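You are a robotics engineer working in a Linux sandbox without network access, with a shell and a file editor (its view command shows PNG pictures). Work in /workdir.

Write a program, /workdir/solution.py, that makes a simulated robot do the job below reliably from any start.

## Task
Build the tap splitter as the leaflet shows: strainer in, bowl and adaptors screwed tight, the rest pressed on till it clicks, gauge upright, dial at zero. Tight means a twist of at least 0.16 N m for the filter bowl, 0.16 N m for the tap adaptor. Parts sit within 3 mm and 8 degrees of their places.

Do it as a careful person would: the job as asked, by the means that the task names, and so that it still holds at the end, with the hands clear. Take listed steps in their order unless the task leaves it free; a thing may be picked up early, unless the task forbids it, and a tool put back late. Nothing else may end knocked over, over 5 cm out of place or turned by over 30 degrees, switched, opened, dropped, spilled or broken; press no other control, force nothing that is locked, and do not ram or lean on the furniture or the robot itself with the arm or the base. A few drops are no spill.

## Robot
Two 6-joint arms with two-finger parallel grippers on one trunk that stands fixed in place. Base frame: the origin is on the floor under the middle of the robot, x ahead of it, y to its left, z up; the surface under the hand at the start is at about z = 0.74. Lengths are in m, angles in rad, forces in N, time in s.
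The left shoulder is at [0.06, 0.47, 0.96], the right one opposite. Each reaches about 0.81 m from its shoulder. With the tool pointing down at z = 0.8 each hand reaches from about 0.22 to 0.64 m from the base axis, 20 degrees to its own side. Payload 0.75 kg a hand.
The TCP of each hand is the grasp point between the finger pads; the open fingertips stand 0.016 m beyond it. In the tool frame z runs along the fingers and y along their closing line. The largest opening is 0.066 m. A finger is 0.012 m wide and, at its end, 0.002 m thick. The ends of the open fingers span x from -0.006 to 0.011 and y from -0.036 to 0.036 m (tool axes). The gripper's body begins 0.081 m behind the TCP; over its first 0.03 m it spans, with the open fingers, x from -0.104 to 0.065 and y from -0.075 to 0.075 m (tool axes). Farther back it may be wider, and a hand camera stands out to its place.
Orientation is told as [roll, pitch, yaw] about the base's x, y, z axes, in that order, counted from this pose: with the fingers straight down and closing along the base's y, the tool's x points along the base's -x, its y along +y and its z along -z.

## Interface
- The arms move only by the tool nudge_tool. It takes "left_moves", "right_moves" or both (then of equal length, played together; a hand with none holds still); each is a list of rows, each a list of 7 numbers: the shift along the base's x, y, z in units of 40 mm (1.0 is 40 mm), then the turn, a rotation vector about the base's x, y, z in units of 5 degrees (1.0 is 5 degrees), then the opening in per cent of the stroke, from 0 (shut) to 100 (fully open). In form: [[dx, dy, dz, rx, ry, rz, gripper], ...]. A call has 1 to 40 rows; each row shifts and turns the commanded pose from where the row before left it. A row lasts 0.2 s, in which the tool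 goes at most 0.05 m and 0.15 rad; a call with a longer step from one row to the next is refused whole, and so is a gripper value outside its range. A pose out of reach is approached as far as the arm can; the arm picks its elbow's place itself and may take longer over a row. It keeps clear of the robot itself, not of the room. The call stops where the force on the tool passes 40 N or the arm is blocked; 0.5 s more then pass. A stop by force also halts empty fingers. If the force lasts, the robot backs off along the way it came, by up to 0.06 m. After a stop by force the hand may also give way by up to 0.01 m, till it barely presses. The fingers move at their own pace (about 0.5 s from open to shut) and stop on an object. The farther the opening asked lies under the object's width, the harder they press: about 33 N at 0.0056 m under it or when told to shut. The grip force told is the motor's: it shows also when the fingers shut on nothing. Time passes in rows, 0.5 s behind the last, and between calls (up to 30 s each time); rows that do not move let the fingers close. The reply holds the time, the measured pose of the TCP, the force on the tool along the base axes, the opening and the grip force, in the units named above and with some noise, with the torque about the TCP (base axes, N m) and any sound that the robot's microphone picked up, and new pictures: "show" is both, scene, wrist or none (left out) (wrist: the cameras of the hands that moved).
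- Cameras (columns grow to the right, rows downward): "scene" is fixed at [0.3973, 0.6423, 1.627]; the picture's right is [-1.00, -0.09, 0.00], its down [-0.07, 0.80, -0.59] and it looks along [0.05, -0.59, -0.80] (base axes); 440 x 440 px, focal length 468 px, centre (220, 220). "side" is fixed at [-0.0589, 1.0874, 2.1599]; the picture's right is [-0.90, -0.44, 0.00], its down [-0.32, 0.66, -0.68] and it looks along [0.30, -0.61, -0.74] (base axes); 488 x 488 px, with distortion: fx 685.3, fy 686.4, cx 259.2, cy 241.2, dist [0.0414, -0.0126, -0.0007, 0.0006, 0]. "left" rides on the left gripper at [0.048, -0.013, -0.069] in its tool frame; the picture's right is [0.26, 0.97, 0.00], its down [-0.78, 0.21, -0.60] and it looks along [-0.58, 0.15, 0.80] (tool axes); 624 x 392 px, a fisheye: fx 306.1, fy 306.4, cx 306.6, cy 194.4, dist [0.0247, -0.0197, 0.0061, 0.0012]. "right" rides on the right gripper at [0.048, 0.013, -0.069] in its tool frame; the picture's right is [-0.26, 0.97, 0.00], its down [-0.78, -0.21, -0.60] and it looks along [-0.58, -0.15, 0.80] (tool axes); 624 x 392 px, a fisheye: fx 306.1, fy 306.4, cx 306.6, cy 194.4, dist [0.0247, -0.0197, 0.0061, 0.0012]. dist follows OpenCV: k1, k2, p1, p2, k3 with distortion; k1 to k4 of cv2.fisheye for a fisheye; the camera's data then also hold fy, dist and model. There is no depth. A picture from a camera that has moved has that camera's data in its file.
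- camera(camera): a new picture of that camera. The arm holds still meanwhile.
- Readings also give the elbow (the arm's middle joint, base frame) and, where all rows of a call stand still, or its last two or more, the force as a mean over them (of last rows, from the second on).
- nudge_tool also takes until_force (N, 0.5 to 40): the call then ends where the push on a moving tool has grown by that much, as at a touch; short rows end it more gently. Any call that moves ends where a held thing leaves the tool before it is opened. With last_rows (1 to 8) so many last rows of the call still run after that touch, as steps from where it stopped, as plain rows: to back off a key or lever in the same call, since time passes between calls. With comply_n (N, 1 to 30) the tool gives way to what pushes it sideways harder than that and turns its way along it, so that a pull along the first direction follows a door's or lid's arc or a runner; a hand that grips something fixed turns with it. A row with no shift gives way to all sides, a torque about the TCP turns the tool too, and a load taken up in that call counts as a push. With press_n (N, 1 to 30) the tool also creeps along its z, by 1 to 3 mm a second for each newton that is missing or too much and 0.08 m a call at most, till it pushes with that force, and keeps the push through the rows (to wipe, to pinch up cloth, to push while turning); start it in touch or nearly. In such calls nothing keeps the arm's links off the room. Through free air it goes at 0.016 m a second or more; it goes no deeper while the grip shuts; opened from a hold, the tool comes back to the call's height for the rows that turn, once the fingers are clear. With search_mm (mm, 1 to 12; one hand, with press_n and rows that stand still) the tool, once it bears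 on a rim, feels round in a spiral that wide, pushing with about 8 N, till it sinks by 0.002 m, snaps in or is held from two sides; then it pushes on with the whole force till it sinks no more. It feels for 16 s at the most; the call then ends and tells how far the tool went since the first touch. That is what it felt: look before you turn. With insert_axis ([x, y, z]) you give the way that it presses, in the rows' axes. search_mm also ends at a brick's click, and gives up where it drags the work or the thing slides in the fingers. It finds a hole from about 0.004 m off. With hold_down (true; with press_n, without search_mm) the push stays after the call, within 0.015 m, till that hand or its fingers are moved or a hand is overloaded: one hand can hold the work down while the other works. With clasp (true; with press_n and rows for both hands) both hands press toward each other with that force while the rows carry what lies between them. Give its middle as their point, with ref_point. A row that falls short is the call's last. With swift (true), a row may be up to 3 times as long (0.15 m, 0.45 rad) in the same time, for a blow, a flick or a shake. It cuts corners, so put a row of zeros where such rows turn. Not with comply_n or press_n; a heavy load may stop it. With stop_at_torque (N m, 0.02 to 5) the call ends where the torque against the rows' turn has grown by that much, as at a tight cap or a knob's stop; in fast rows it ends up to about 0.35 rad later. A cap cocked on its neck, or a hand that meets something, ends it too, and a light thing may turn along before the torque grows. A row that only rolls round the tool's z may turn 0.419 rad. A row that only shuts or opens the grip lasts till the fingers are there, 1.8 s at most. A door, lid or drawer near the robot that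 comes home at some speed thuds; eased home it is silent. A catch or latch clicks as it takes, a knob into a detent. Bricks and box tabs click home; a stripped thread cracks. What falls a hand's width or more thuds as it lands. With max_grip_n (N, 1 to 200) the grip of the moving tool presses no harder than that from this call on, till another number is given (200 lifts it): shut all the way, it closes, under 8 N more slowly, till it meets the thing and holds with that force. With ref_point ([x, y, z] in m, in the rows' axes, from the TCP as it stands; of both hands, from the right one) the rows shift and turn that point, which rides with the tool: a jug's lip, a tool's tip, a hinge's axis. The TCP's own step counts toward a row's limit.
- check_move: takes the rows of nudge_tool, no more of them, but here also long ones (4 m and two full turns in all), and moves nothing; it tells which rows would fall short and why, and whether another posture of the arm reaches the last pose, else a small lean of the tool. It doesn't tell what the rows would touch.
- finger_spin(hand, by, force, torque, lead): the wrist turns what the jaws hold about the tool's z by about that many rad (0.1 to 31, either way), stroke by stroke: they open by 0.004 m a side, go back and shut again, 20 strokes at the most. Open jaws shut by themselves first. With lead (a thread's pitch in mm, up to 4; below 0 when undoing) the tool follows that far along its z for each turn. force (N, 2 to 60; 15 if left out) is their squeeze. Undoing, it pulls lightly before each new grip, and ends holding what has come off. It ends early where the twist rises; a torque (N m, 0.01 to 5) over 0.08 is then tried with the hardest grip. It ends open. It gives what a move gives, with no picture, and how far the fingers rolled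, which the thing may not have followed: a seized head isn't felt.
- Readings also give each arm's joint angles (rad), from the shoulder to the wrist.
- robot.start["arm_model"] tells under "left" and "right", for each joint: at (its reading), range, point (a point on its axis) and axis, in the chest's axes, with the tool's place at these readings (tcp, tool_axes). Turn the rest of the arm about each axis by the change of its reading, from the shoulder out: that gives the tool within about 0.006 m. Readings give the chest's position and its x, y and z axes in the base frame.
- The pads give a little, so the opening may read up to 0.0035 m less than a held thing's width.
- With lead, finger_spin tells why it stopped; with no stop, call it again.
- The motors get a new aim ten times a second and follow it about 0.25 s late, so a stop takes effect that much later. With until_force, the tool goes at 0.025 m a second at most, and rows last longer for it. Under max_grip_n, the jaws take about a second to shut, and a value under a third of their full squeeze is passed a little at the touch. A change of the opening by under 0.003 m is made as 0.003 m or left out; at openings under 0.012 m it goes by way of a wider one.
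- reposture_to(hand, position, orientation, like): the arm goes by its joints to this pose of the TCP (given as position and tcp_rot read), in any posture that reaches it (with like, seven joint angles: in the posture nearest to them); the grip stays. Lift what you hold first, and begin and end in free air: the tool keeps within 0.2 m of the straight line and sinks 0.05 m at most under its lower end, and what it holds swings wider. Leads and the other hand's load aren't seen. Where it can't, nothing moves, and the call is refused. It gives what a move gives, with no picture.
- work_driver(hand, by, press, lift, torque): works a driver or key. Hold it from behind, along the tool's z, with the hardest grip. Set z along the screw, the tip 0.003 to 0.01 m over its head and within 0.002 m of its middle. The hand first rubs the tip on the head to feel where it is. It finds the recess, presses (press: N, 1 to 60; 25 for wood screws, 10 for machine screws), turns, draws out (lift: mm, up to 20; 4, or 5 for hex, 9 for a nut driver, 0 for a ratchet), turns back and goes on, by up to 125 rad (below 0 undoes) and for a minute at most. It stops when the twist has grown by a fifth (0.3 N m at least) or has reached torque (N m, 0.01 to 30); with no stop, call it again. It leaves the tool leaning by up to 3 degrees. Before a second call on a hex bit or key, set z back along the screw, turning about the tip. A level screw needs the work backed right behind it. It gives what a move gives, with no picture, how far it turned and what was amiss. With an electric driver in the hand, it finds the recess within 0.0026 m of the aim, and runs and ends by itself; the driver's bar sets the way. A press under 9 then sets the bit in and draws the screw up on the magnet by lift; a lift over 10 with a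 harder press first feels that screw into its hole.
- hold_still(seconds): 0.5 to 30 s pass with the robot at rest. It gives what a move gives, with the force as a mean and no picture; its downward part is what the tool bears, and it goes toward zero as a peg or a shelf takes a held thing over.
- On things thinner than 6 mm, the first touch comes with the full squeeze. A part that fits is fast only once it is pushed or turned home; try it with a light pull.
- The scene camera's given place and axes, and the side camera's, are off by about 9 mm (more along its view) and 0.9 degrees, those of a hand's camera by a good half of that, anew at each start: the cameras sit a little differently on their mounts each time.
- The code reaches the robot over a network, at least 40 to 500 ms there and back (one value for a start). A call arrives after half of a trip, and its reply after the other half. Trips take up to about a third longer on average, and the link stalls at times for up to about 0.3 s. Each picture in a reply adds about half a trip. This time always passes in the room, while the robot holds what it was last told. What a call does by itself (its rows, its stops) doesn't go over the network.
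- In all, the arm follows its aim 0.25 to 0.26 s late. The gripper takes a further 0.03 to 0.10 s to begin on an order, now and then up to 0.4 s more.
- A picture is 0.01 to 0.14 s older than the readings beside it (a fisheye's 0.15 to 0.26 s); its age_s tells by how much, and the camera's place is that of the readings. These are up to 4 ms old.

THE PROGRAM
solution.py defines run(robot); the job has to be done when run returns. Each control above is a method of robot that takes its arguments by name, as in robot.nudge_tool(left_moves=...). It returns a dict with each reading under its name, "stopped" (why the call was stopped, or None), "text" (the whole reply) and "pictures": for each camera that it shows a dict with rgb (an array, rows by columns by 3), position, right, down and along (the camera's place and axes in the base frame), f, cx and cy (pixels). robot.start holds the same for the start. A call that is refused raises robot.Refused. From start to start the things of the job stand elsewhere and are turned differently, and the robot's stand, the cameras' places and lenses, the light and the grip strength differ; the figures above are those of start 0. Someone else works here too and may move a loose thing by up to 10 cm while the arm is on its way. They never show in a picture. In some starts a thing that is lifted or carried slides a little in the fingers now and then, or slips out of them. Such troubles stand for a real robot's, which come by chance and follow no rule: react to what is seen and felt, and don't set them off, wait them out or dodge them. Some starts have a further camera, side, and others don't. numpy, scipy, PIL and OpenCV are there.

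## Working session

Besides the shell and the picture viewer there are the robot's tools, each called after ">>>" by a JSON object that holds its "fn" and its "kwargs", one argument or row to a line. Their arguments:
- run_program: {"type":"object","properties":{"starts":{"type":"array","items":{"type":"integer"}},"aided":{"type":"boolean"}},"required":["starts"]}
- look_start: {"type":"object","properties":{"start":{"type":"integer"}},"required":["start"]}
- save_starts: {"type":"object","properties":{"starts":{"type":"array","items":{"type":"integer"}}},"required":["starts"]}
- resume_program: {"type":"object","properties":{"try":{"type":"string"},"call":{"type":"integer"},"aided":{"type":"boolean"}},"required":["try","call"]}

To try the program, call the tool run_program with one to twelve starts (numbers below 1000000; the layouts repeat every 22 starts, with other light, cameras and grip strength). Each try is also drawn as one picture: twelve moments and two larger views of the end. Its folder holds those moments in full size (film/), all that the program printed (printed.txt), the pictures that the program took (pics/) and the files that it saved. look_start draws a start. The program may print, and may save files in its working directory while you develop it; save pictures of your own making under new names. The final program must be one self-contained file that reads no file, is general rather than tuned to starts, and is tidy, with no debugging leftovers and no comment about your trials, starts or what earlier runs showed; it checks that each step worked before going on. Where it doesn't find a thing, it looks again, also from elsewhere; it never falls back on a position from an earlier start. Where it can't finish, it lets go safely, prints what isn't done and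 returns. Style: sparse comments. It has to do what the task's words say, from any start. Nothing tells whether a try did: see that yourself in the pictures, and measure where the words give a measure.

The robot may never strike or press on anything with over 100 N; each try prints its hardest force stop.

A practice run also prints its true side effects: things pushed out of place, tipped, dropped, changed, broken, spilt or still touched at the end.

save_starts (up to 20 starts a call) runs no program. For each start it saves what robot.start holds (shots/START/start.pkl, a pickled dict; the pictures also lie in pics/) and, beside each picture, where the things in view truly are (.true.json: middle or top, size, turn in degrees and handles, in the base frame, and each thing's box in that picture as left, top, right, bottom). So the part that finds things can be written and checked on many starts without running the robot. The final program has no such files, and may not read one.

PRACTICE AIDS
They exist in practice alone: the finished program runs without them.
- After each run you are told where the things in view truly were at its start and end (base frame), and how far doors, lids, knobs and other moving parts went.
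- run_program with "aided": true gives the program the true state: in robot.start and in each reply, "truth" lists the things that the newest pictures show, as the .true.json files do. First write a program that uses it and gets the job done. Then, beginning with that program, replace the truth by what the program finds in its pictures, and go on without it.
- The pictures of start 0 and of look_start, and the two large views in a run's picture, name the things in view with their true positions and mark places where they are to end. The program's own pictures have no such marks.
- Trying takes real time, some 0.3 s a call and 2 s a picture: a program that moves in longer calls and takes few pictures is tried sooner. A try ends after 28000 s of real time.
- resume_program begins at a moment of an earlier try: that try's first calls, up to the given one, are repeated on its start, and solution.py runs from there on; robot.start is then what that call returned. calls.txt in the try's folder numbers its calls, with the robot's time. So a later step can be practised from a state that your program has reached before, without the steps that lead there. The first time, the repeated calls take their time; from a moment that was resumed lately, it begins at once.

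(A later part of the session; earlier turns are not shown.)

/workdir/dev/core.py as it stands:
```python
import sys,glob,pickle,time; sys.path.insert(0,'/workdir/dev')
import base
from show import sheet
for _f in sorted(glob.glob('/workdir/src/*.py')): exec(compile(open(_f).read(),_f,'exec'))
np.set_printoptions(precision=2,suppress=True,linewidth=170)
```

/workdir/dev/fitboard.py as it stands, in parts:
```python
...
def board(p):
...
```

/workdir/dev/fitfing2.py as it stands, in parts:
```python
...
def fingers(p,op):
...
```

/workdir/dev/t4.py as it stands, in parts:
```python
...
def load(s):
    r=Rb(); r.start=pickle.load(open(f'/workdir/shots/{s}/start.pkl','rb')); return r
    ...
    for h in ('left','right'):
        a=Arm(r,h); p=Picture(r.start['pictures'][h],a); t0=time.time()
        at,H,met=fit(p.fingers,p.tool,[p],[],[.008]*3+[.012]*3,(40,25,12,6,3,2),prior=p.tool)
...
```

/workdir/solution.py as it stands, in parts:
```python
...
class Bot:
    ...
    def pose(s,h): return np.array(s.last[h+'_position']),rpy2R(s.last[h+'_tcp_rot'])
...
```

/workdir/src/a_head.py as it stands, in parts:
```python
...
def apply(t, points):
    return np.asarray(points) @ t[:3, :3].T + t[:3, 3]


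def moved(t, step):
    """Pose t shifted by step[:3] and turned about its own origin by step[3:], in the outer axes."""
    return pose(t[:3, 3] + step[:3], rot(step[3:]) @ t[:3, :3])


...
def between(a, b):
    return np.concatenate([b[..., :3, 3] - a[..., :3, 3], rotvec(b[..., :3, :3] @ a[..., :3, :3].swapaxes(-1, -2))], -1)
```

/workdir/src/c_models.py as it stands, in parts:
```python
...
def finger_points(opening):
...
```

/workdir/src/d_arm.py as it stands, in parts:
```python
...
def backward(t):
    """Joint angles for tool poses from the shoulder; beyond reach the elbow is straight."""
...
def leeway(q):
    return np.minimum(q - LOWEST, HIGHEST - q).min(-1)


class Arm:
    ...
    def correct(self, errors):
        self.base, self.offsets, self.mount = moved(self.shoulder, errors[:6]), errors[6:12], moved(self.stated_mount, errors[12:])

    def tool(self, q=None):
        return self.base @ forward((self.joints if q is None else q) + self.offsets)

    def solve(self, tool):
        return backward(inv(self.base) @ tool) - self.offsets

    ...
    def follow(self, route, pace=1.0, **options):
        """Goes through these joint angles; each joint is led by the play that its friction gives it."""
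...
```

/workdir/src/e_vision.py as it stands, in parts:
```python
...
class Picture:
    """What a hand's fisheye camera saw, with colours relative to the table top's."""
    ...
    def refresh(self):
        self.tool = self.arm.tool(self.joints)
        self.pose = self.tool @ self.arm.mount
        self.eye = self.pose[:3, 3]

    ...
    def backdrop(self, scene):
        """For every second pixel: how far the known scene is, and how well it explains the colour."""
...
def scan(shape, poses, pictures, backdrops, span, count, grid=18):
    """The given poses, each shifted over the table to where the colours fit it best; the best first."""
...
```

```bash
cd /workdir; ls runs/007_start0/pics | head -8; cat runs/007_start0/pics/003_right.json; df -h /workdir | tail -1
cat > src/f_bench.py <<'E'


# ---------------------------------------------------------------- what is where

# Tool places (x, y, z, yaw, pitch) of the left hand for a survey of its side; the right hand mirrors them.
SURVEY = [(0.61, 0.44, 1.04, -200, 40), (0.31, 0.21, 0.98, -10, 20), (0.46, 0.17, 0.94, -100, 20),
          (0.47, 0.16, 0.96, -140, -30), (0.48, 0.12, 0.99, -180, 40), (0.42, 0.55, 1.02, -100, 10),
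          (0.4, 0.47, 0.98, -120, 40)]
PARKED = np.array([0.25, -0.3, 1.9, 0, 1.5, 0.6])
ERRORS = np.r_[[0.015] * 3, 0.01, 0.01, 0.001, [0.025] * 6, [0.006] * 3, [0.01] * 3]
GROUND = (TABLETOP, pose((0, 0, TABLE)))


def mirrored(q, arm):
    return q * [arm.side, 1, 1, arm.side, 1, arm.side]


class Bench:
    """The table with the board and the parts on it, as the hand cameras see it."""

    def __init__(self, robot):
        self.robot = robot
        self.arms = [Arm(robot, hand) for hand in ('left', 'right')]
        self.sightings, self.errors, self.board = [], np.zeros(39), None

    def shoot(self, arm):
        return Picture(self.robot.camera(camera=arm.hand)['pictures'][arm.hand], arm)

    def sight(self, picture, at, information, of_board):
        """Notes where the camera is as seen from the board or from the fingers."""
        lever = np.eye(6)
        lever[:3, 3:] = np.cross(np.eye(3), at[:3, 3] - picture.eye).T
        frame = np.kron(np.eye(2), at[:3, :3])
        doubt = inv(frame.T @ lever.T @ information @ lever @ frame + np.eye(6))
        doubt += np.diag(np.repeat([3e-4, 1.5e-3] if of_board else [1.5e-4, 1.5e-3], 3) ** 2)
        self.sightings.append((picture.arm, of_board, picture.joints, inv(at) @ picture.pose, np.linalg.cholesky(inv(doubt)).T))

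    def calibrate(self):
        """Finds the errors of the arms' stands, joints and cameras, and the board's place, from all sightings."""
        def misfit(x):
            self.board = pose((*x[36:38], TABLE), rot(Z * x[38]))
            rest = [x[:36] / np.tile(ERRORS, 2), (x[36:] - self.errors[36:]) * 0.01]
            for arm, errors in zip(self.arms, (x[:18], x[18:36])):
                arm.correct(errors)
                own = [s[1:] for s in self.sightings if s[0] is arm]
                if own:
                    of_board, joints, seen, weight = map(np.array, zip(*own))
                    camera = np.where(of_board[:, None, None], inv(self.board) @ arm.tool(joints), np.eye(4)) @ arm.mount
                    miss = np.einsum('nij,nj->ni', weight, between(seen, camera))
                    rest.append((miss / (1 + (miss ** 2).sum(1, keepdims=True) / 100) ** 0.25).ravel())
            return np.concatenate(rest)
        self.errors = least_squares(misfit, self.errors, x_scale=0.01, xtol=1e-4, ftol=1e-4, max_nfev=12).x
        misfit(self.errors)

    def sight_fingers(self, picture):
        picture.refresh()
        at, information, met = fit(picture.fingers, picture.tool, [picture], [], [0.008] * 3 + [0.015] * 3, (40, 25, 12, 6, 3, 2))
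        if met > 0.5:
            self.sight(picture, at, information, False)
            self.calibrate()

    def sight_board(self, picture, scene=(GROUND,), span=0.0):
        """Fits the board to the picture, after a search over the span, and calibrates with it if it fits well."""
        picture.refresh()
        at, reaches = self.board, (6, 3, 2)
        if span:
            backdrops, reaches = [picture.backdrop(scene)], (16, 10, 6, 3, 2)
            turns = range(-180, 180, 10) if span > 0.1 else (-6, -3, 0, 3, 6)
            at = scan(BOARD, [moved(at, np.r_[0, 0, 0, Z * a * DEG]) for a in turns], [picture], backdrops, span, 19, 30)[0]
            at = scan(BOARD, [moved(at, np.r_[0, 0, 0, Z * a * DEG]) for a in range(-6, 7, 2)], [picture], backdrops, span / 8, 7, 40)[0]
        at, information, met = fit(BOARD, at, [picture], scene, [0.03] * 3 + [0.06] * 3, reaches)
        if met > 0.58:
            self.sight(picture, at, information, True)
            self.calibrate()
        return met > 0.58

    def park(self, arm):
        arm.follow([mirrored(PARKED, arm)])

    def survey(self):
        """Takes pictures of both sides of the table and calibrates the arms on the board."""
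        self.errors[36] = 0.5
        for arm in self.arms:
            self.sight_fingers(Picture(self.robot.start['pictures'][arm.hand], arm))
            arm.grip = 35
            self.park(arm)
            self.sight_fingers(self.shoot(arm))
            arm.grip = 100
        pictures = []
        for arm in self.arms:
            for x, y, z, yaw, pitch in SURVEY:
                q = backward(inv(arm.shoulder) @ pose((x, y * arm.side, z), rot(Z * arm.side * yaw * DEG) @ rot(Y * pitch * DEG) @ DOWN))
                arm.follow([q, q, q])
                pictures.append(self.shoot(arm))
            self.park(arm)
        waiting = pictures[1:] + pictures[:1]
        for span in (0.2, 0.06):
            for picture in list(waiting):
                known = sum(s[1] for s in self.sightings if s[0] is picture.arm)
                if self.sight_board(picture, span=span if not any(s[1] for s in self.sightings) else 0.06 if known < 4 else 0.02):
                    waiting.remove(picture)
        for picture in pictures:
            picture.refresh()
        return pictures
E
cat > dev/logged.py <<'E'


import pickle, time, traceback
class Logged:
    def __init__(self, robot):
        self.robot, self.start, self.Refused, self.log = robot, robot.start, robot.Refused, []
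    def __getattr__(self, name):
        def call(**kw):
            r = getattr(self.robot, name)(**kw)
            keep = dict(r)
            if r.get('pictures'):
                keep['pictures'] = {k: {a: b for a, b in v.items() if a != 'rgb'} for k, v in r['pictures'].items()}
            self.log.append((name, kw, keep))
            return r
        return call
    def dump(self):
        pickle.dump((self.start, self.log), open('log.pkl', 'wb'))
_main = run
def run(robot):
    global LOG
    LOG = Logged(robot)
    try:
        _main(LOG)
    finally:
        LOG.dump()
        print('cpu', round(time.process_time()))
E
cat > dev/x1.py <<'E'


def run(robot):
    b = Bench(robot)
    b.survey()
    print(b.errors.round(3), len(b.sightings))
    for arm in b.arms:
        arm.follow([mirrored(np.array([-0.5, 0, 1.5, 0, 1.5, 0]), arm)])
        for x, y, z, yaw, pitch in [(0.5, 0.12, 1.0, -20, -15), (0.45, 0.03, 0.89, -40, -10), (0.5, 0.15, 0.89, -120, 10), (0.42, 0.15, 0.89, 30, 10), (0.46, 0.06, 0.88, -50, -25)]:
            q = arm.solve(pose((x, y * arm.side + b.board[1, 3] * .6, z), rot(Z * arm.side * yaw * DEG) @ rot(Y * pitch * DEG) @ DOWN))
            if leeway(q) > 0:
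                arm.follow([q, q, q]); b.shoot(arm)
        arm.follow([mirrored(np.array([-0.5, 0, 1.5, 0, 1.5, 0]), arm)])
        b.park(arm)
E
cat > dev/mk.sh <<'E'
#!/bin/bash
cd /workdir; cat src/*.py "$@" dev/logged.py > solution.py; python3 -m py_compile solution.py
E
chmod +x dev/mk.sh; dev/mk.sh dev/x1.py
cat > dev/t5.py <<'E'
from t4 import *
r=load(0); a=Arm(r,'left')
Q=[a.joints,PARKED]+[backward(inv(a.shoulder) @ pose((x, y, z), rot(Z * yaw * DEG) @ rot(Y * pitch * DEG) @ DOWN)) for x,y,z,yaw,pitch in SURVEY]+[PARKED]
for q0,q1 in zip(Q,Q[1:]):
    T=a.tool(np.linspace(q0,q1,20)); H=np.concatenate([apply(t,np.r_[BODY,finger_points(.066)]) for t in T]); m=(H[:,1]<.46)&(H[:,2]<1.06)
    print(T[-1][:3,3],H[:,2].min().round(3),(H[m,0]-.36*(H[m,2]-.74)).max().round(3) if m.any() else None,leeway(q1).round(2))
E
cd dev; python3 t5.py
```

```text
000_left.json
000_left.png
000_right.json
000_right.png
000_scene.json
000_scene.png
000_side.json
000_side.png
/dev/vda        252G  1.9G   80G   3% /
[0.33 0.54 1.06] 1.04 0.278 0.6
[0.61 0.44 1.04] 1.019 0.508 0.25
[0.31 0.21 0.98] 0.963 0.526 0.46
[0.46 0.17 0.94] 0.925 0.436 0.38
[0.47 0.16 0.96] 0.913 0.473 0.27
[0.48 0.12 0.99] 0.924 0.473 0.64
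[0.42 0.55 1.02] 0.978 0.456 0.72
[0.4  0.47 0.98] 0.968 0.361 0.77
[0.33 0.54 1.06] 0.968 0.352 0.6cat: runs/007_start0/pics/003_right.json: No such file or directory
```

>>> {"fn": "run_program", "kwargs": {
  "starts": [0,2,9,13,15,17]
}}

```text
start 0: the program ran to its end; ended at 126 s after 60 calls; force stops 0; side effects: none; picture: runs/010_start0/film.png
truly, at the start (base frame, m): mesh strainer middle [0.278, 0.171, 0.765], turned -138.0 degrees; filter bowl middle [0.509, 0.266, 0.762], turned 129.0 degrees; tap adaptor middle [0.399, -0.141, 0.754], turned 8.0 degrees; tap adaptor middle [0.619, -0.219, 0.754], turned -152.0 degrees; tap adaptor middle [0.412, -0.459, 0.754], turned -61.0 degrees; valve handle middle [0.65, 0.376, 0.75], turned -132.0 degrees; valve handle middle [0.407, 0.236, 0.75], turned -118.0 degrees; valve handle middle [0.469, 0.337, 0.75], turned -176.0 degrees; timer dial middle [0.586, 0.262, 0.749], turned -3.0 degrees; pressure gauge middle [0.583, 0.342, 0.755], turned -9.0 degrees; hose connector middle [0.544, -0.466, 0.754], turned 16.0 degrees; sprinkler head middle [0.6, -0.343, 0.764], turned -8.0 degrees; spray nozzle middle [0.388, -0.311, 0.754], turned 97.0 degrees
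truly, at the end (base frame, m): mesh strainer middle [0.278, 0.171, 0.765], turned -138.0 degrees; filter bowl middle [0.509, 0.266, 0.762], turned 129.0 degrees; tap adaptor middle [0.399, -0.141, 0.754], turned 8.0 degrees; tap adaptor middle [0.619, -0.219, 0.754], turned -152.0 degrees; tap adaptor middle [0.412, -0.459, 0.754], turned -61.0 degrees; valve handle middle [0.65, 0.376, 0.75], turned -132.0 degrees; valve handle middle [0.407, 0.236, 0.75], turned -118.0 degrees; valve handle middle [0.469, 0.337, 0.75], turned -176.0 degrees; timer dial middle [0.586, 0.262, 0.749], turned -3.0 degrees; pressure gauge middle [0.583, 0.342, 0.755], turned -9.0 degrees; hose connector middle [0.544, -0.466, 0.754], turned 16.0 degrees; sprinkler head middle [0.6, -0.343, 0.764], turned -8.0 degrees; spray nozzle middle [0.388, -0.311, 0.754], turned 97.0 degrees
[ 5.000e-03 -0.000e+00 -2.000e-03 -5.000e-03  4.000e-03 -0.000e+00
 -4.000e-03 -1.000e-03  1.000e-03 -1.000e-03 -1.300e-02  4.700e-02
  3.000e-03  6.000e-03  1.000e-03  2.000e-03 -1.000e-03 -8.000e-03
 -5.000e-03  0.000e+00 -4.000e-03 -1.000e-03  1.300e-02  0.000e+00
  1.600e-02 -1.000e-02 -8.000e-03 -4.700e-02 -4.100e-02  1.300e-02
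 -1.000e-03 -1.000e-03  4.000e-03 -3.000e-03 -1.100e-02  7.000e-03
  5.150e-01  1.800e-02 -1.571e+00] 16
cpu 7

start 2: the program ran to its end; ended at 143 s after 58 calls; force stops 0; side effects: none; picture: runs/010_start2/film.png
truly, at the start (base frame, m): mesh strainer middle [0.433, 0.454, 0.765], turned 138.0 degrees; filter bowl middle [0.538, 0.445, 0.762], turned 71.0 degrees; tap adaptor middle [0.415, -0.194, 0.754], turned -12.0 degrees; tap adaptor middle [0.666, -0.268, 0.754], turned -3.0 degrees; tap adaptor middle [0.675, -0.362, 0.754], turned -167.0 degrees; valve handle middle [0.785, 0.483, 0.75], turned -23.0 degrees; valve handle middle [0.656, 0.26, 0.75], turned 110.0 degrees; valve handle middle [0.624, 0.024, 0.75], turned 75.0 degrees; timer dial middle [0.511, 0.363, 0.749], turned 143.0 degrees; pressure gauge middle [0.633, 0.401, 0.755], turned 158.0 degrees; hose connector middle [0.515, -0.155, 0.754], turned -124.0 degrees; sprinkler head middle [0.542, -0.235, 0.764], turned -101.0 degrees; spray nozzle middle [0.404, -0.376, 0.753], turned -116.0 degrees
truly, at the end (base frame, m): mesh strainer middle [0.433, 0.454, 0.765], turned 138.0 degrees; filter bowl middle [0.538, 0.445, 0.762], turned 71.0 degrees; tap adaptor middle [0.415, -0.194, 0.754], turned -12.0 degrees; tap adaptor middle [0.666, -0.268, 0.754], turned -3.0 degrees; tap adaptor middle [0.675, -0.362, 0.754], turned -167.0 degrees; valve handle middle [0.785, 0.483, 0.75], turned -23.0 degrees; valve handle middle [0.656, 0.26, 0.75], turned 110.0 degrees; valve handle middle [0.624, 0.024, 0.75], turned 75.0 degrees; timer dial middle [0.511, 0.363, 0.749], turned 143.0 degrees; pressure gauge middle [0.633, 0.401, 0.755], turned 158.0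 degrees; hose connector middle [0.515, -0.155, 0.754], turned -124.0 degrees; sprinkler head middle [0.542, -0.235, 0.764], turned -101.0 degrees; spray nozzle middle [0.404, -0.376, 0.753], turned -116.0 degrees
[-7.000e-03  1.000e-03 -4.000e-03 -2.000e-03  9.000e-03 -0.000e+00
 -9.000e-03 -9.000e-03 -1.000e-03  3.500e-02 -3.000e-02  2.000e-02
  4.000e-03  2.000e-03  5.000e-03 -9.000e-03 -7.000e-03 -6.000e-03
  7.000e-03 -1.000e-03 -2.000e-03  4.000e-03  1.300e-02 -0.000e+00
 -8.000e-03 -1.400e-02  3.000e-03  5.200e-02 -2.000e-03 -2.500e-02
  9.000e-03 -4.000e-03 -1.100e-02  2.000e-03  7.000e-03  1.100e-02
  5.110e-01  7.500e-02 -1.563e+00] 17
cpu 6

start 9: the program ran to its end; ended at 142 s after 60 calls; force stops 0; side effects: none; picture: runs/010_start9/film.png
truly, at the start (base frame, m): mesh strainer middle [0.512, 0.257, 0.765], turned 77.0 degrees; filter bowl middle [0.423, 0.407, 0.762], turned 137.0 degrees; tap adaptor middle [0.427, -0.282, 0.754], turned -8.0 degrees; tap adaptor middle [0.511, -0.326, 0.754], turned -107.0 degrees; tap adaptor middle [0.766, -0.344, 0.754], turned 118.0 degrees; valve handle middle [0.626, 0.234, 0.75], turned 88.0 degrees; valve handle middle [0.672, 0.359, 0.75], turned -136.0 degrees; valve handle middle [0.422, 0.192, 0.75], turned 86.0 degrees; timer dial middle [0.499, 0.197, 0.749], turned -95.0 degrees; pressure gauge middle [0.543, 0.333, 0.755], turned -13.0 degrees; hose connector middle [0.539, -0.456, 0.754], turned -176.0 degrees; sprinkler head middle [0.397, -0.368, 0.764], turned 27.0 degrees; spray nozzle middle [0.623, -0.288, 0.754], turned -163.0 degrees
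truly, at the end (base frame, m): mesh strainer middle [0.512, 0.257, 0.765], turned 77.0 degrees; filter bowl middle [0.423, 0.407, 0.762], turned 137.0 degrees; tap adaptor middle [0.427, -0.282, 0.754], turned -8.0 degrees; tap adaptor middle [0.511, -0.326, 0.754], turned -107.0 degrees; tap adaptor middle [0.766, -0.344, 0.754], turned 118.0 degrees; valve handle middle [0.626, 0.234, 0.75], turned 88.0 degrees; valve handle middle [0.672, 0.359, 0.75], turned -136.0 degrees; valve handle middle [0.422, 0.192, 0.75], turned 86.0 degrees; timer dial middle [0.499, 0.197, 0.749], turned -95.0 degrees; pressure gauge middle [0.543, 0.333, 0.755], turned -13.0 degrees; hose connector middle [0.539, -0.456, 0.754], turned -176.0 degrees; sprinkler head middle [0.397, -0.368, 0.764], turned 27.0 degrees; spray nozzle middle [0.623, -0.288, 0.754], turned -163.0 degrees; spare tape roll middle [0.515, 0.795, 0.764], turned -90.0 degrees
[-3.000e-03 -1.000e-03 -4.000e-03 -6.000e-03  8.000e-03 -0.000e+00
 -1.800e-02 -5.000e-03 -5.000e-03  5.000e-03 -5.600e-02 -2.500e-02
  7.000e-03 -1.000e-03 -5.000e-03  1.000e-03 -8.000e-03 -0.000e+00
  3.000e-03  1.000e-03 -0.000e+00 -3.000e-03 -2.000e-03  0.000e+00
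  9.000e-03 -2.000e-03  1.300e-02 -6.600e-02  2.400e-02 -3.900e-02
  3.000e-03  4.000e-03 -1.000e-02  7.000e-03 -8.000e-03 -5.000e-03
  5.100e-01 -3.800e-02 -1.585e+00] 17
cpu 7

start 13: the program ran to its end; ended at 117 s after 54 calls; force stops 0; side effects: none; picture: runs/010_start13/film.png
truly, at the start (base frame, m): mesh strainer middle [0.329, 0.107, 0.765], turned 165.0 degrees; filter bowl middle [0.411, 0.237, 0.762], turned 128.0 degrees; tap adaptor middle [0.529, -0.399, 0.754], turned 152.0 degrees; tap adaptor middle [0.498, -0.504, 0.754], turned -9.0 degrees; tap adaptor middle [0.477, -0.376, 0.754], turned 4.0 degrees; valve handle middle [0.661, 0.355, 0.75], turned -137.0 degrees; valve handle middle [0.622, -0.07, 0.75], turned -65.0 degrees; valve handle middle [0.65, 0.27, 0.75], turned -164.0 degrees; timer dial middle [0.484, 0.138, 0.749], turned -81.0 degrees; pressure gauge middle [0.556, 0.32, 0.755], turned 51.0 degrees; hose connector middle [0.333, -0.321, 0.754], turned 96.0 degrees; sprinkler head middle [0.318, -0.216, 0.764], turned 173.0 degrees; spray nozzle middle [0.544, -0.585, 0.753], turned -2.0 degrees
truly, at the end (base frame, m): mesh strainer middle [0.329, 0.107, 0.765], turned 165.0 degrees; filter bowl middle [0.411, 0.237, 0.762], turned 128.0 degrees; tap adaptor middle [0.529, -0.399, 0.754], turned 152.0 degrees; tap adaptor middle [0.498, -0.504, 0.754], turned -9.0 degrees; tap adaptor middle [0.477, -0.376, 0.754], turned 4.0 degrees; valve handle middle [0.661, 0.355, 0.75], turned -137.0 degrees; valve handle middle [0.622, -0.07, 0.75], turned -65.0 degrees; valve handle middle [0.65, 0.27, 0.75], turned -164.0 degrees; timer dial middle [0.484, 0.138, 0.749], turned -81.0 degrees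; pressure gauge middle [0.556, 0.32, 0.755], turned 51.0 degrees; hose connector middle [0.333, -0.321, 0.754], turned 96.0 degrees; sprinkler head middle [0.318, -0.216, 0.764], turned 173.0 degrees; spray nozzle middle [0.544, -0.585, 0.753], turned -2.0 degrees; spare tape roll middle [0.515, 0.695, 0.764], turned -90.0 degrees
[ 3.000e-03  0.000e+00 -3.000e-03 -3.000e-03  1.300e-02  0.000e+00
  6.000e-03 -1.600e-02  7.000e-03 -3.900e-02 -7.000e-03  3.300e-02
  4.000e-03 -2.000e-03 -4.000e-03 -1.100e-02  4.000e-03 -9.000e-03
 -3.000e-03 -0.000e+00 -1.000e-03 -0.000e+00 -6.000e-03  0.000e+00
  3.000e-03  1.100e-02 -6.000e-03 -1.900e-02 -2.000e-03  1.000e-02
  3.000e-03 -3.000e-03 -7.000e-03  1.000e-03 -0.000e+00 -5.000e-03
  5.090e-01 -1.330e-01 -1.575e+00] 17
cpu 7

start 15: the program ran to its end; ended at 125 s after 60 calls; force stops 0; side effects: none; picture: runs/010_start15/film.png
truly, at the start (base frame, m): mesh strainer middle [0.505, 0.235, 0.765], turned -168.0 degrees; filter bowl middle [0.386, 0.179, 0.762], turned 44.0 degrees; tap adaptor middle [0.407, -0.267, 0.754], turned -97.0 degrees; tap adaptor middle [0.452, -0.364, 0.754], turned 95.0 degrees; tap adaptor middle [0.587, -0.463, 0.754], turned -42.0 degrees; valve handle middle [0.416, 0.311, 0.75], turned -84.0 degrees; valve handle middle [0.657, 0.373, 0.75], turned 154.0 degrees; valve handle middle [0.734, 0.421, 0.75], turned 140.0 degrees; timer dial middle [0.591, 0.198, 0.749], turned 14.0 degrees; pressure gauge middle [0.504, 0.327, 0.755], turned 102.0 degrees; hose connector middle [0.546, -0.289, 0.754], turned 75.0 degrees; sprinkler head middle [0.616, -0.181, 0.764], turned 90.0 degrees; spray nozzle middle [0.679, -0.423, 0.754], turned 136.0 degrees
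truly, at the end (base frame, m): mesh strainer middle [0.505, 0.235, 0.765], turned -168.0 degrees; filter bowl middle [0.386, 0.179, 0.762], turned 44.0 degrees; tap adaptor middle [0.407, -0.267, 0.754], turned -97.0 degrees; tap adaptor middle [0.452, -0.364, 0.754], turned 95.0 degrees; tap adaptor middle [0.587, -0.463, 0.754], turned -42.0 degrees; valve handle middle [0.416, 0.311, 0.75], turned -84.0 degrees; valve handle middle [0.657, 0.373, 0.75], turned 154.0 degrees; valve handle middle [0.734, 0.421, 0.75], turned 140.0 degrees; timer dial middle [0.591, 0.198, 0.749], turned 14.0 degrees; pressure gauge middle [0.504, 0.327, 0.755], turned 102.0 degrees; hose connector middle [0.546, -0.289, 0.754], turned 75.0 degrees; sprinkler head middle [0.616, -0.181, 0.764], turned 90.0 degrees; spray nozzle middle [0.679, -0.423, 0.754], turned 136.0 degrees; spare tape roll middle [0.515, 0.795, 0.764], turned -90.0 degrees
[ 1.000e-03 -0.000e+00 -2.000e-03 -0.000e+00  8.000e-03 -0.000e+00
 -1.000e-02 -2.000e-03 -7.000e-03  6.000e-03 -1.400e-02  7.200e-02
 -4.000e-03  1.000e-03 -1.000e-03 -2.000e-03 -9.000e-03 -2.000e-03
 -1.000e-03  0.000e+00 -3.000e-03  1.000e-03  1.000e-02  0.000e+00
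  1.100e-02 -1.400e-02  7.000e-03 -3.600e-02 -2.200e-02 -4.800e-02
  6.000e-03  5.000e-03 -1.100e-02 -1.000e-03  3.000e-03  8.000e-03
  5.120e-01 -3.300e-02 -1.574e+00] 17
cpu 6

start 17: the program ran to its end; ended at 129 s after 54 calls; force stops 0; side effects: none; picture: runs/010_start17/film.png
truly, at the start (base frame, m): mesh strainer middle [0.449, 0.137, 0.765], turned 94.0 degrees; filter bowl middle [0.41, 0.214, 0.762], turned 7.0 degrees; tap adaptor middle [0.377, -0.407, 0.754], turned -162.0 degrees; tap adaptor middle [0.559, -0.419, 0.754], turned -39.0 degrees; tap adaptor middle [0.488, -0.5, 0.754], turned 80.0 degrees; valve handle middle [0.577, 0.26, 0.75], turned -139.0 degrees; valve handle middle [0.352, 0.277, 0.75], turned -99.0 degrees; valve handle middle [0.344, 0.041, 0.75], turned -16.0 degrees; timer dial middle [0.591, 0.113, 0.749], turned 93.0 degrees; pressure gauge middle [0.497, 0.298, 0.755], turned -79.0 degrees; hose connector middle [0.619, -0.466, 0.754], turned -90.0 degrees; sprinkler head middle [0.706, -0.498, 0.764], turned 74.0 degrees; spray nozzle middle [0.316, -0.454, 0.754], turned 106.0 degrees; leaflet middle [0.783, -0.119, 0.873], turned -83.0 degrees
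truly, at the end (base frame, m): mesh strainer middle [0.449, 0.137, 0.765], turned 94.0 degrees; filter bowl middle [0.41, 0.214, 0.762], turned 7.0 degrees; tap adaptor middle [0.377, -0.407, 0.754], turned -162.0 degrees; tap adaptor middle [0.559, -0.419, 0.754], turned -39.0 degrees; tap adaptor middle [0.488, -0.5, 0.754], turned 80.0 degrees; valve handle middle [0.577, 0.26, 0.75], turned -139.0 degrees; valve handle middle [0.352, 0.277, 0.75], turned -99.0 degrees; valve handle middle [0.344, 0.041, 0.75], turned -16.0 degrees; timer dial middle [0.591, 0.113, 0.749], turned 93.0 degrees; pressure gauge middle [0.497, 0.298, 0.755], turned -79.0 degrees; hose connector middle [0.619, -0.466, 0.754], turned -90.0 degrees; sprinkler head middle [0.706, -0.498, 0.764], turned 74.0 degrees; spray nozzle middle [0.316, -0.454, 0.754], turned 106.0 degrees; spare tape roll middle [0.515, 0.695, 0.764], turned -90.0 degrees
[-6.000e-03  1.000e-03 -3.000e-03 -4.000e-03  4.000e-03 -0.000e+00
 -0.000e+00 -7.000e-03  7.000e-03 -1.000e-03 -1.400e-02  1.300e-02
  2.000e-03  6.000e-03 -2.000e-03  2.000e-03  1.000e-03 -4.000e-03
  6.000e-03 -1.000e-03 -1.000e-03  7.000e-03  6.000e-03 -0.000e+00
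 -1.400e-02 -2.000e-03 -2.000e-03  5.300e-02  5.000e-02 -2.300e-02
 -0.000e+00 -1.000e-03 -6.000e-03  3.000e-03  5.000e-03  6.000e-03
  5.050e-01 -1.280e-01 -1.569e+00] 17
cpu 6
```

```bash
cd /workdir && ls && ls src dev runs && wc -l src/*.py dev/*.py && cat src/a_head.py src/b_shape.py
```

```text
__pycache__
dev
pics
runs
shots
solution.py
src
start0
view
dev:
an5.py
an6.py
base.py
board.pkl
cal0.pkl
cal1.pkl
cal2.pkl
col0.py
core.py
d7.py
e1.py
e2.py
e3.py
e4.py
e5.py
e6.py
fing.pkl
fitboard.py
fitfing.py
fitfing2.py
fitparts.py
kin1.py
kin2.py
kin3.py
logged.py
mfit.py
mk.sh
mont.py
parts.pkl
sfm.pkl
sfm.py
sfm2.pkl
show.py
survey.py
t1.py
t2.py
t3.py
t4.py
t5.py
tr.py
vb.py
x1.py

runs:
002_start1
004_start0
005_start0
006_start0
007_start0
008_start0
009_start0
010_start0
010_start13
010_start15
010_start17
010_start2
010_start9

src:
a_head.py
b_shape.py
c_models.py
d_arm.py
e_vision.py
f_bench.py
    82 src/a_head.py
   154 src/b_shape.py
   101 src/c_models.py
   109 src/d_arm.py
   156 src/e_vision.py
   104 src/f_bench.py
    21 dev/an5.py
     7 dev/an6.py
   123 dev/base.py
    24 dev/col0.py
     5 dev/core.py
    36 dev/d7.py
    17 dev/e1.py
    27 dev/e2.py
    31 dev/e3.py
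    31 dev/e4.py
    21 dev/e5.py
    34 dev/e6.py
    35 dev/fitboard.py
    44 dev/fitfing.py
    38 dev/fitfing2.py
    65 dev/fitparts.py
    49 dev/kin1.py
    21 dev/kin2.py
    40 dev/kin3.py
    26 dev/logged.py
    95 dev/mfit.py
    11 dev/mont.py
    80 dev/sfm.py
    21 dev/show.py
    34 dev/survey.py
    16 dev/t1.py
    24 dev/t2.py
    18 dev/t3.py
    26 dev/t4.py
     6 dev/t5.py
    16 dev/tr.py
     7 dev/vb.py
    14 dev/x1.py
  1769 total
"""Builds the tap splitter: models of its parts are fitted to the hand cameras' pictures."""
import itertools

import cv2
import numpy as np
from scipy import ndimage
from scipy.optimize import least_squares
from scipy.spatial.transform import Rotation

MM, DEG = 0.001, np.pi / 180
TABLE = 0.74
X, Y, Z = np.eye(3)
norm, inv = np.linalg.norm, np.linalg.inv


# ---------------------------------------------------------------- poses

def unit(v):
    return v / np.maximum(norm(v, axis=-1, keepdims=True), 1e-12)


def wrap(a, period=2 * np.pi):
    return (a + period / 2) % period - period / 2


def rot(v):
    angle = np.sqrt(v[0] ** 2 + v[1] ** 2 + v[2] ** 2) + 1e-30
    k = np.array([[0, -v[2], v[1]], [v[2], 0, -v[0]], [-v[1], v[0], 0]]) / angle
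    return np.eye(3) + np.sin(angle) * k + (1 - np.cos(angle)) * k @ k


def rotvec(r):
    return Rotation.from_matrix(r).as_rotvec()


def swing(a, b):
    """The shortest rotation vector that turns direction a into b."""
    axis = np.cross(a, b)
    return unit(axis) * np.arctan2(norm(axis), np.dot(a, b))


def angle(a, b):
    return np.arctan2(norm(np.cross(a, b)), np.dot(a, b))


def heading(v):
    return np.arctan2(v[1], v[0])


def level(a):
    return np.array([np.cos(a), np.sin(a), 0.0])


def pose(p=(0, 0, 0), r=np.eye(3)):
    t = np.eye(4)
    t[:3, :3], t[:3, 3] = r, p
    return t


def spin(axis, angles):
    """Poses turned by these angles about axis 0, 1 or 2."""
    t, i, j = np.tile(np.eye(4), np.shape(angles) + (1, 1)), (axis + 1) % 3, (axis + 2) % 3
    t[..., i, i], t[..., j, j], t[..., j, i], t[..., i, j] = np.cos(angles), np.cos(angles), np.sin(angles), -np.sin(angles)
    return t


def apply(t, points):
    return np.asarray(points) @ t[:3, :3].T + t[:3, 3]


def moved(t, step):
    """Pose t shifted by step[:3] and turned about its own origin by step[3:], in the outer axes."""
    return pose(t[:3, 3] + step[:3], rot(step[3:]) @ t[:3, :3])


def shifted(t, shift):
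    return pose(t[:3, 3] + shift, t[:3, :3])


def between(a, b):
    return np.concatenate([b[..., :3, 3] - a[..., :3, 3], rotvec(b[..., :3, :3] @ a[..., :3, :3].swapaxes(-1, -2))], -1)


# ---------------------------------------------------------------- solid models (mm in, m out)

(NOTHING, TOP, GREEN, BRASS, BLACK, SLATE, GREY, WHITE, RED, ORANGE, BLUE, LIME, YELLOW, GLASS, MESH, FINGER, PAPER,
 PRINT) = range(18)


class Shape:
    """A union of cone frusta and convex prisms, with the lines on it that can show as edges."""

    def __init__(self, spacing=1.5):
        self.spacing = spacing
        self.cones, self.prisms, self.lines = [], [], []

    def count(self, length):
        return int(length / self.spacing + 0.37) + 1

    def line(self, a, b):
        a, b = np.array(a, float), np.array(b, float)
        n = self.count(norm(b - a))
        self.lines.append(np.c_[(a + np.outer((np.arange(n) + 0.5) / n, b - a)) * MM, np.tile(unit(b - a), (n, 1))])

    def lathe(self, profile, at=(0, 0, 0), axis=Z, edges=True):
        """Rows of (height, radius[, colour from here on])."""
        at, frame = np.array(at, float), rot(swing(Z, axis)) if axis[2] > -0.99 else np.diag([1.0, -1, -1])
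        colour, slope = None, None
        for a, b in zip(profile, list(profile[1:]) + [None]):
            before, colour = (colour, slope), a[2] if len(a) > 2 else colour
            slope = np.arctan2(b[1] - a[1], b[0] - a[0]) if b else None
            if b and b[0] - a[0] > 0.01:
                self.cones.append([*(at + a[0] * axis) * MM, *axis, (b[0] - a[0]) * MM, a[1] * MM, b[1] * MM, colour, edges])
            if edges and (slope is None or before[0] != colour or abs(slope - before[1]) > 25 * DEG):
                turn = np.linspace(0, 2 * np.pi, max(8, self.count(2 * np.pi * a[1])), endpoint=False)
                ring = np.c_[np.cos(turn), np.sin(turn), 0 * turn] @ frame.T
                self.lines.append(np.c_[(at + a[0] * axis + a[1] * ring) * MM, np.cross(axis, ring)])
        return self

    def disc(self, radius, colour, at, axis=Z):
        return self.lathe([(0, radius, colour), (0.05, radius)], at, axis)

    def prism(self, foot, head, colour, edges=True):
        foot, head = np.array(foot, float), np.array(head, float)
        middle, planes = np.r_[foot, head].mean(0), []
        sides = np.stack([foot, np.roll(foot, -1, 0), np.roll(head, -1, 0), head], 1)
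        for face in [foot, head, *sides]:
            centre = face.mean(0)
            normal = unit(np.cross(face - centre, np.roll(face, -1, 0) - centre).sum(0))
            normal *= np.sign(normal @ (centre - middle))
            planes.append([*normal, normal @ centre * MM])
        self.prisms.append((planes + planes[:1] * (10 - len(planes)), np.r_[foot, head] * MM, colour))
        for a, b, c, d in sides if edges else []:
            self.line(d, c)
            if norm(d - a) > 1:
                self.line(a, b)
                self.line(a, d)
        return self

    def slab(self, outline, low, high, colour):
        return self.prism([(x, y, low) for x, y in outline], [(x, y, high) for x, y in outline], colour)

    def box(self, x, y, half_x, half_y, low, high, colour, corner=0):
        quarter = [(half_x, half_y - corner), (half_x - corner, half_y)] if corner else [(half_x, half_y)]
        half = quarter + [(-a, b) for a, b in quarter[::-1]]
        return self.slab([(x + s * a, y + s * b) for s in (1, -1) for a, b in half], low, high, colour)

    def done(self):
        cones = self.cones = np.array(self.cones).reshape(-1, 11)
        self.lines = np.concatenate(self.lines) if self.lines else np.zeros((0, 6))
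        self.planes = np.array([p[0] for p in self.prisms]).reshape(-1, 10, 4)
        self.colours = np.array(list(cones[:, 9]) + [p[2] for p in self.prisms], int)
        self.centres = np.array(list(cones[:, :3] + cones[:, 3:6] * cones[:, 6:7] / 2)
                                + [p[1].mean(0) for p in self.prisms])
        self.radii = np.r_[np.hypot(cones[:, 6] / 2, cones[:, 7:9].max(1)),
                           [norm(p[1] - p[1].mean(0), axis=1).max() for p in self.prisms]]
        turn = np.linspace(0, 2 * np.pi, 24, endpoint=False)
        rings = [c[:3] + c[3:6] * h + r * np.c_[np.cos(turn), np.sin(turn), 0 * turn] @ rot(swing(Z, c[3:6])).T
                 for c in cones for h, r in ((0, c[7]), (c[6], c[8]))]
        self.corners = np.concatenate(rings + [p[1] for p in self.prisms])
        self.middle = (self.corners.min(0) + self.corners.max(0)) / 2
        self.radius = norm(self.corners - self.middle, axis=1).max()
        counts = [self.count(h / MM) if h > 0.9 * MM else 0 for h in cones[:, 6] * cones[:, 10]]
        self.limbs = np.array([(i, (k + 0.5) / n, side) for i, n in enumerate(counts)
                               for k in range(n) for side in (-1, 1)]).reshape(-1, 3)
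        return self

    def outline(self, eye):
        """Points and tangents of the fixed lines and of the cones' limbs as seen from eye."""
        c = self.cones[self.limbs[:, 0].astype(int)]
        axis, slope, along = c[:, 3:6], (c[:, 8] - c[:, 7]) / c[:, 6], self.limbs[:, 1] * c[:, 6]
        height = ((eye - c[:, :3]) * axis).sum(1)
        out = eye - c[:, :3] - height[:, None] * axis
        cos = np.clip((c[:, 7] + slope * height) / (norm(out, axis=1) + 1e-9), -1, 1)
        radial = cos[:, None] * unit(out) + (self.limbs[:, 2] * np.sqrt(1 - cos ** 2))[:, None] * np.cross(axis, unit(out))
        points = c[:, :3] + along[:, None] * axis + (c[:, 7] + slope * along)[:, None] * radial
        points[abs(cos) == 1] = eye
        return np.r_[self.lines[:, :3], points], np.r_[self.lines[:, 3:], unit(axis + slope[:, None] * radial)]

    def cast(self, eye, rays):
        """Distance and colour of the first hit of each ray."""
        near = np.flatnonzero(((self.middle - eye) ** 2).sum() - (rays @ (self.middle - eye)) ** 2 < self.radius ** 2)
        offset = self.centres - eye
        ray, solid = np.nonzero((offset ** 2).sum(1) - (rays[near] @ offset.T) ** 2 < self.radii ** 2)
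        ray = near[ray]
        hits, round_ = np.full(len(ray), np.inf), solid < len(self.cones)
        with np.errstate(divide='ignore', invalid='ignore'):
            c, d = self.cones[solid[round_]], rays[ray[round_]]
            e, slope = eye - c[:, :3], (c[:, 8] - c[:, 7]) / c[:, 6]
            ez, dz = (e * c[:, 3:6]).sum(1), (d * c[:, 3:6]).sum(1) + 1e-12
            near, far = np.sort([-ez / dz, (c[:, 6] - ez) / dz], 0)
            r = c[:, 7] + slope * ez
            qa, qb = 1 - dz ** 2 * (1 + slope ** 2), (e * d).sum(1) - ez * dz - r * slope * dz
            qc = (e * e).sum(1) - ez ** 2 - r ** 2
            wall = (-qb - np.sqrt(qb ** 2 - qa * qc)) / qa
            hits[round_] = np.where((qa * near + 2 * qb) * near + qc <= 0, near,
                                    np.where((wall >= near) & (wall <= far), wall, np.inf))
            planes = self.planes[solid[~round_] - len(self.cones)]
            facing = np.einsum('nfk,nk->nf', planes[..., :3], rays[ray[~round_]]) + 1e-12
            t = (planes[..., 3] - planes[..., :3] @ eye) / facing
            near, far = np.where(facing < 0, t, -np.inf).max(1), np.where(facing > 0, t, np.inf).min(1)
            hits[~round_] = np.where(near <= far, near, np.inf)
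        order = np.flatnonzero((hits > 0) & (hits < np.inf))
        order = order[np.argsort(-hits[order])]
        depth, colour = np.full(len(rays), np.inf), np.zeros(len(rays), int)
        depth[ray[order]], colour[ray[order]] = hits[order], self.colours[solid[order]]
        return depth, colour

    def distance(self, points, within):
        """Distance of each point from the surface (below 0 inside), but no more than within."""
        near = np.flatnonzero(norm(points - self.middle, axis=1) < self.radius + within)
        offset = (points[near] ** 2).sum(1)[:, None] - 2 * points[near] @ self.centres.T + (self.centres ** 2).sum(1)
        point, solid = np.nonzero(offset < (self.radii + within) ** 2)
        point, round_, gaps = near[point], solid < len(self.cones), np.zeros(len(point))
        c = self.cones[solid[round_]]
        e = points[point[round_]] - c[:, :3]
        along = (e * c[:, 3:6]).sum(1)
        out = norm(e - along[:, None] * c[:, 3:6], axis=1) - c[:, 7] - (c[:, 8] - c[:, 7]) * np.clip(along / c[:, 6], 0, 1)
        along = abs(along - c[:, 6] / 2) - c[:, 6] / 2
        gaps[round_] = np.where((out > 0) & (along > 0), np.hypot(out, along), np.maximum(out, along))
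        planes = self.planes[solid[~round_] - len(self.cones)]
        gaps[~round_] = (np.einsum('nfk,nk->nf', planes[..., :3], points[point[~round_]]) - planes[..., 3]).max(1)
        result = np.full(len(points), float(within))
        np.minimum.at(result, point, gaps)
        return result


def cast(scene, eye, rays):
    """Distance, colour and index of what each ray meets in a list of (shape, pose)."""
    depth, colour, index = np.full(len(rays), np.inf), np.zeros(len(rays), int), np.full(len(rays), -1)
    for i, (shape, at) in enumerate(scene):
        d, c = shape.cast(apply(inv(at), eye), rays @ at[:3, :3])
        nearer = d < depth
        depth[nearer], colour[nearer], index[nearer] = d[nearer], c[nearer], i
    return depth, colour, index
```

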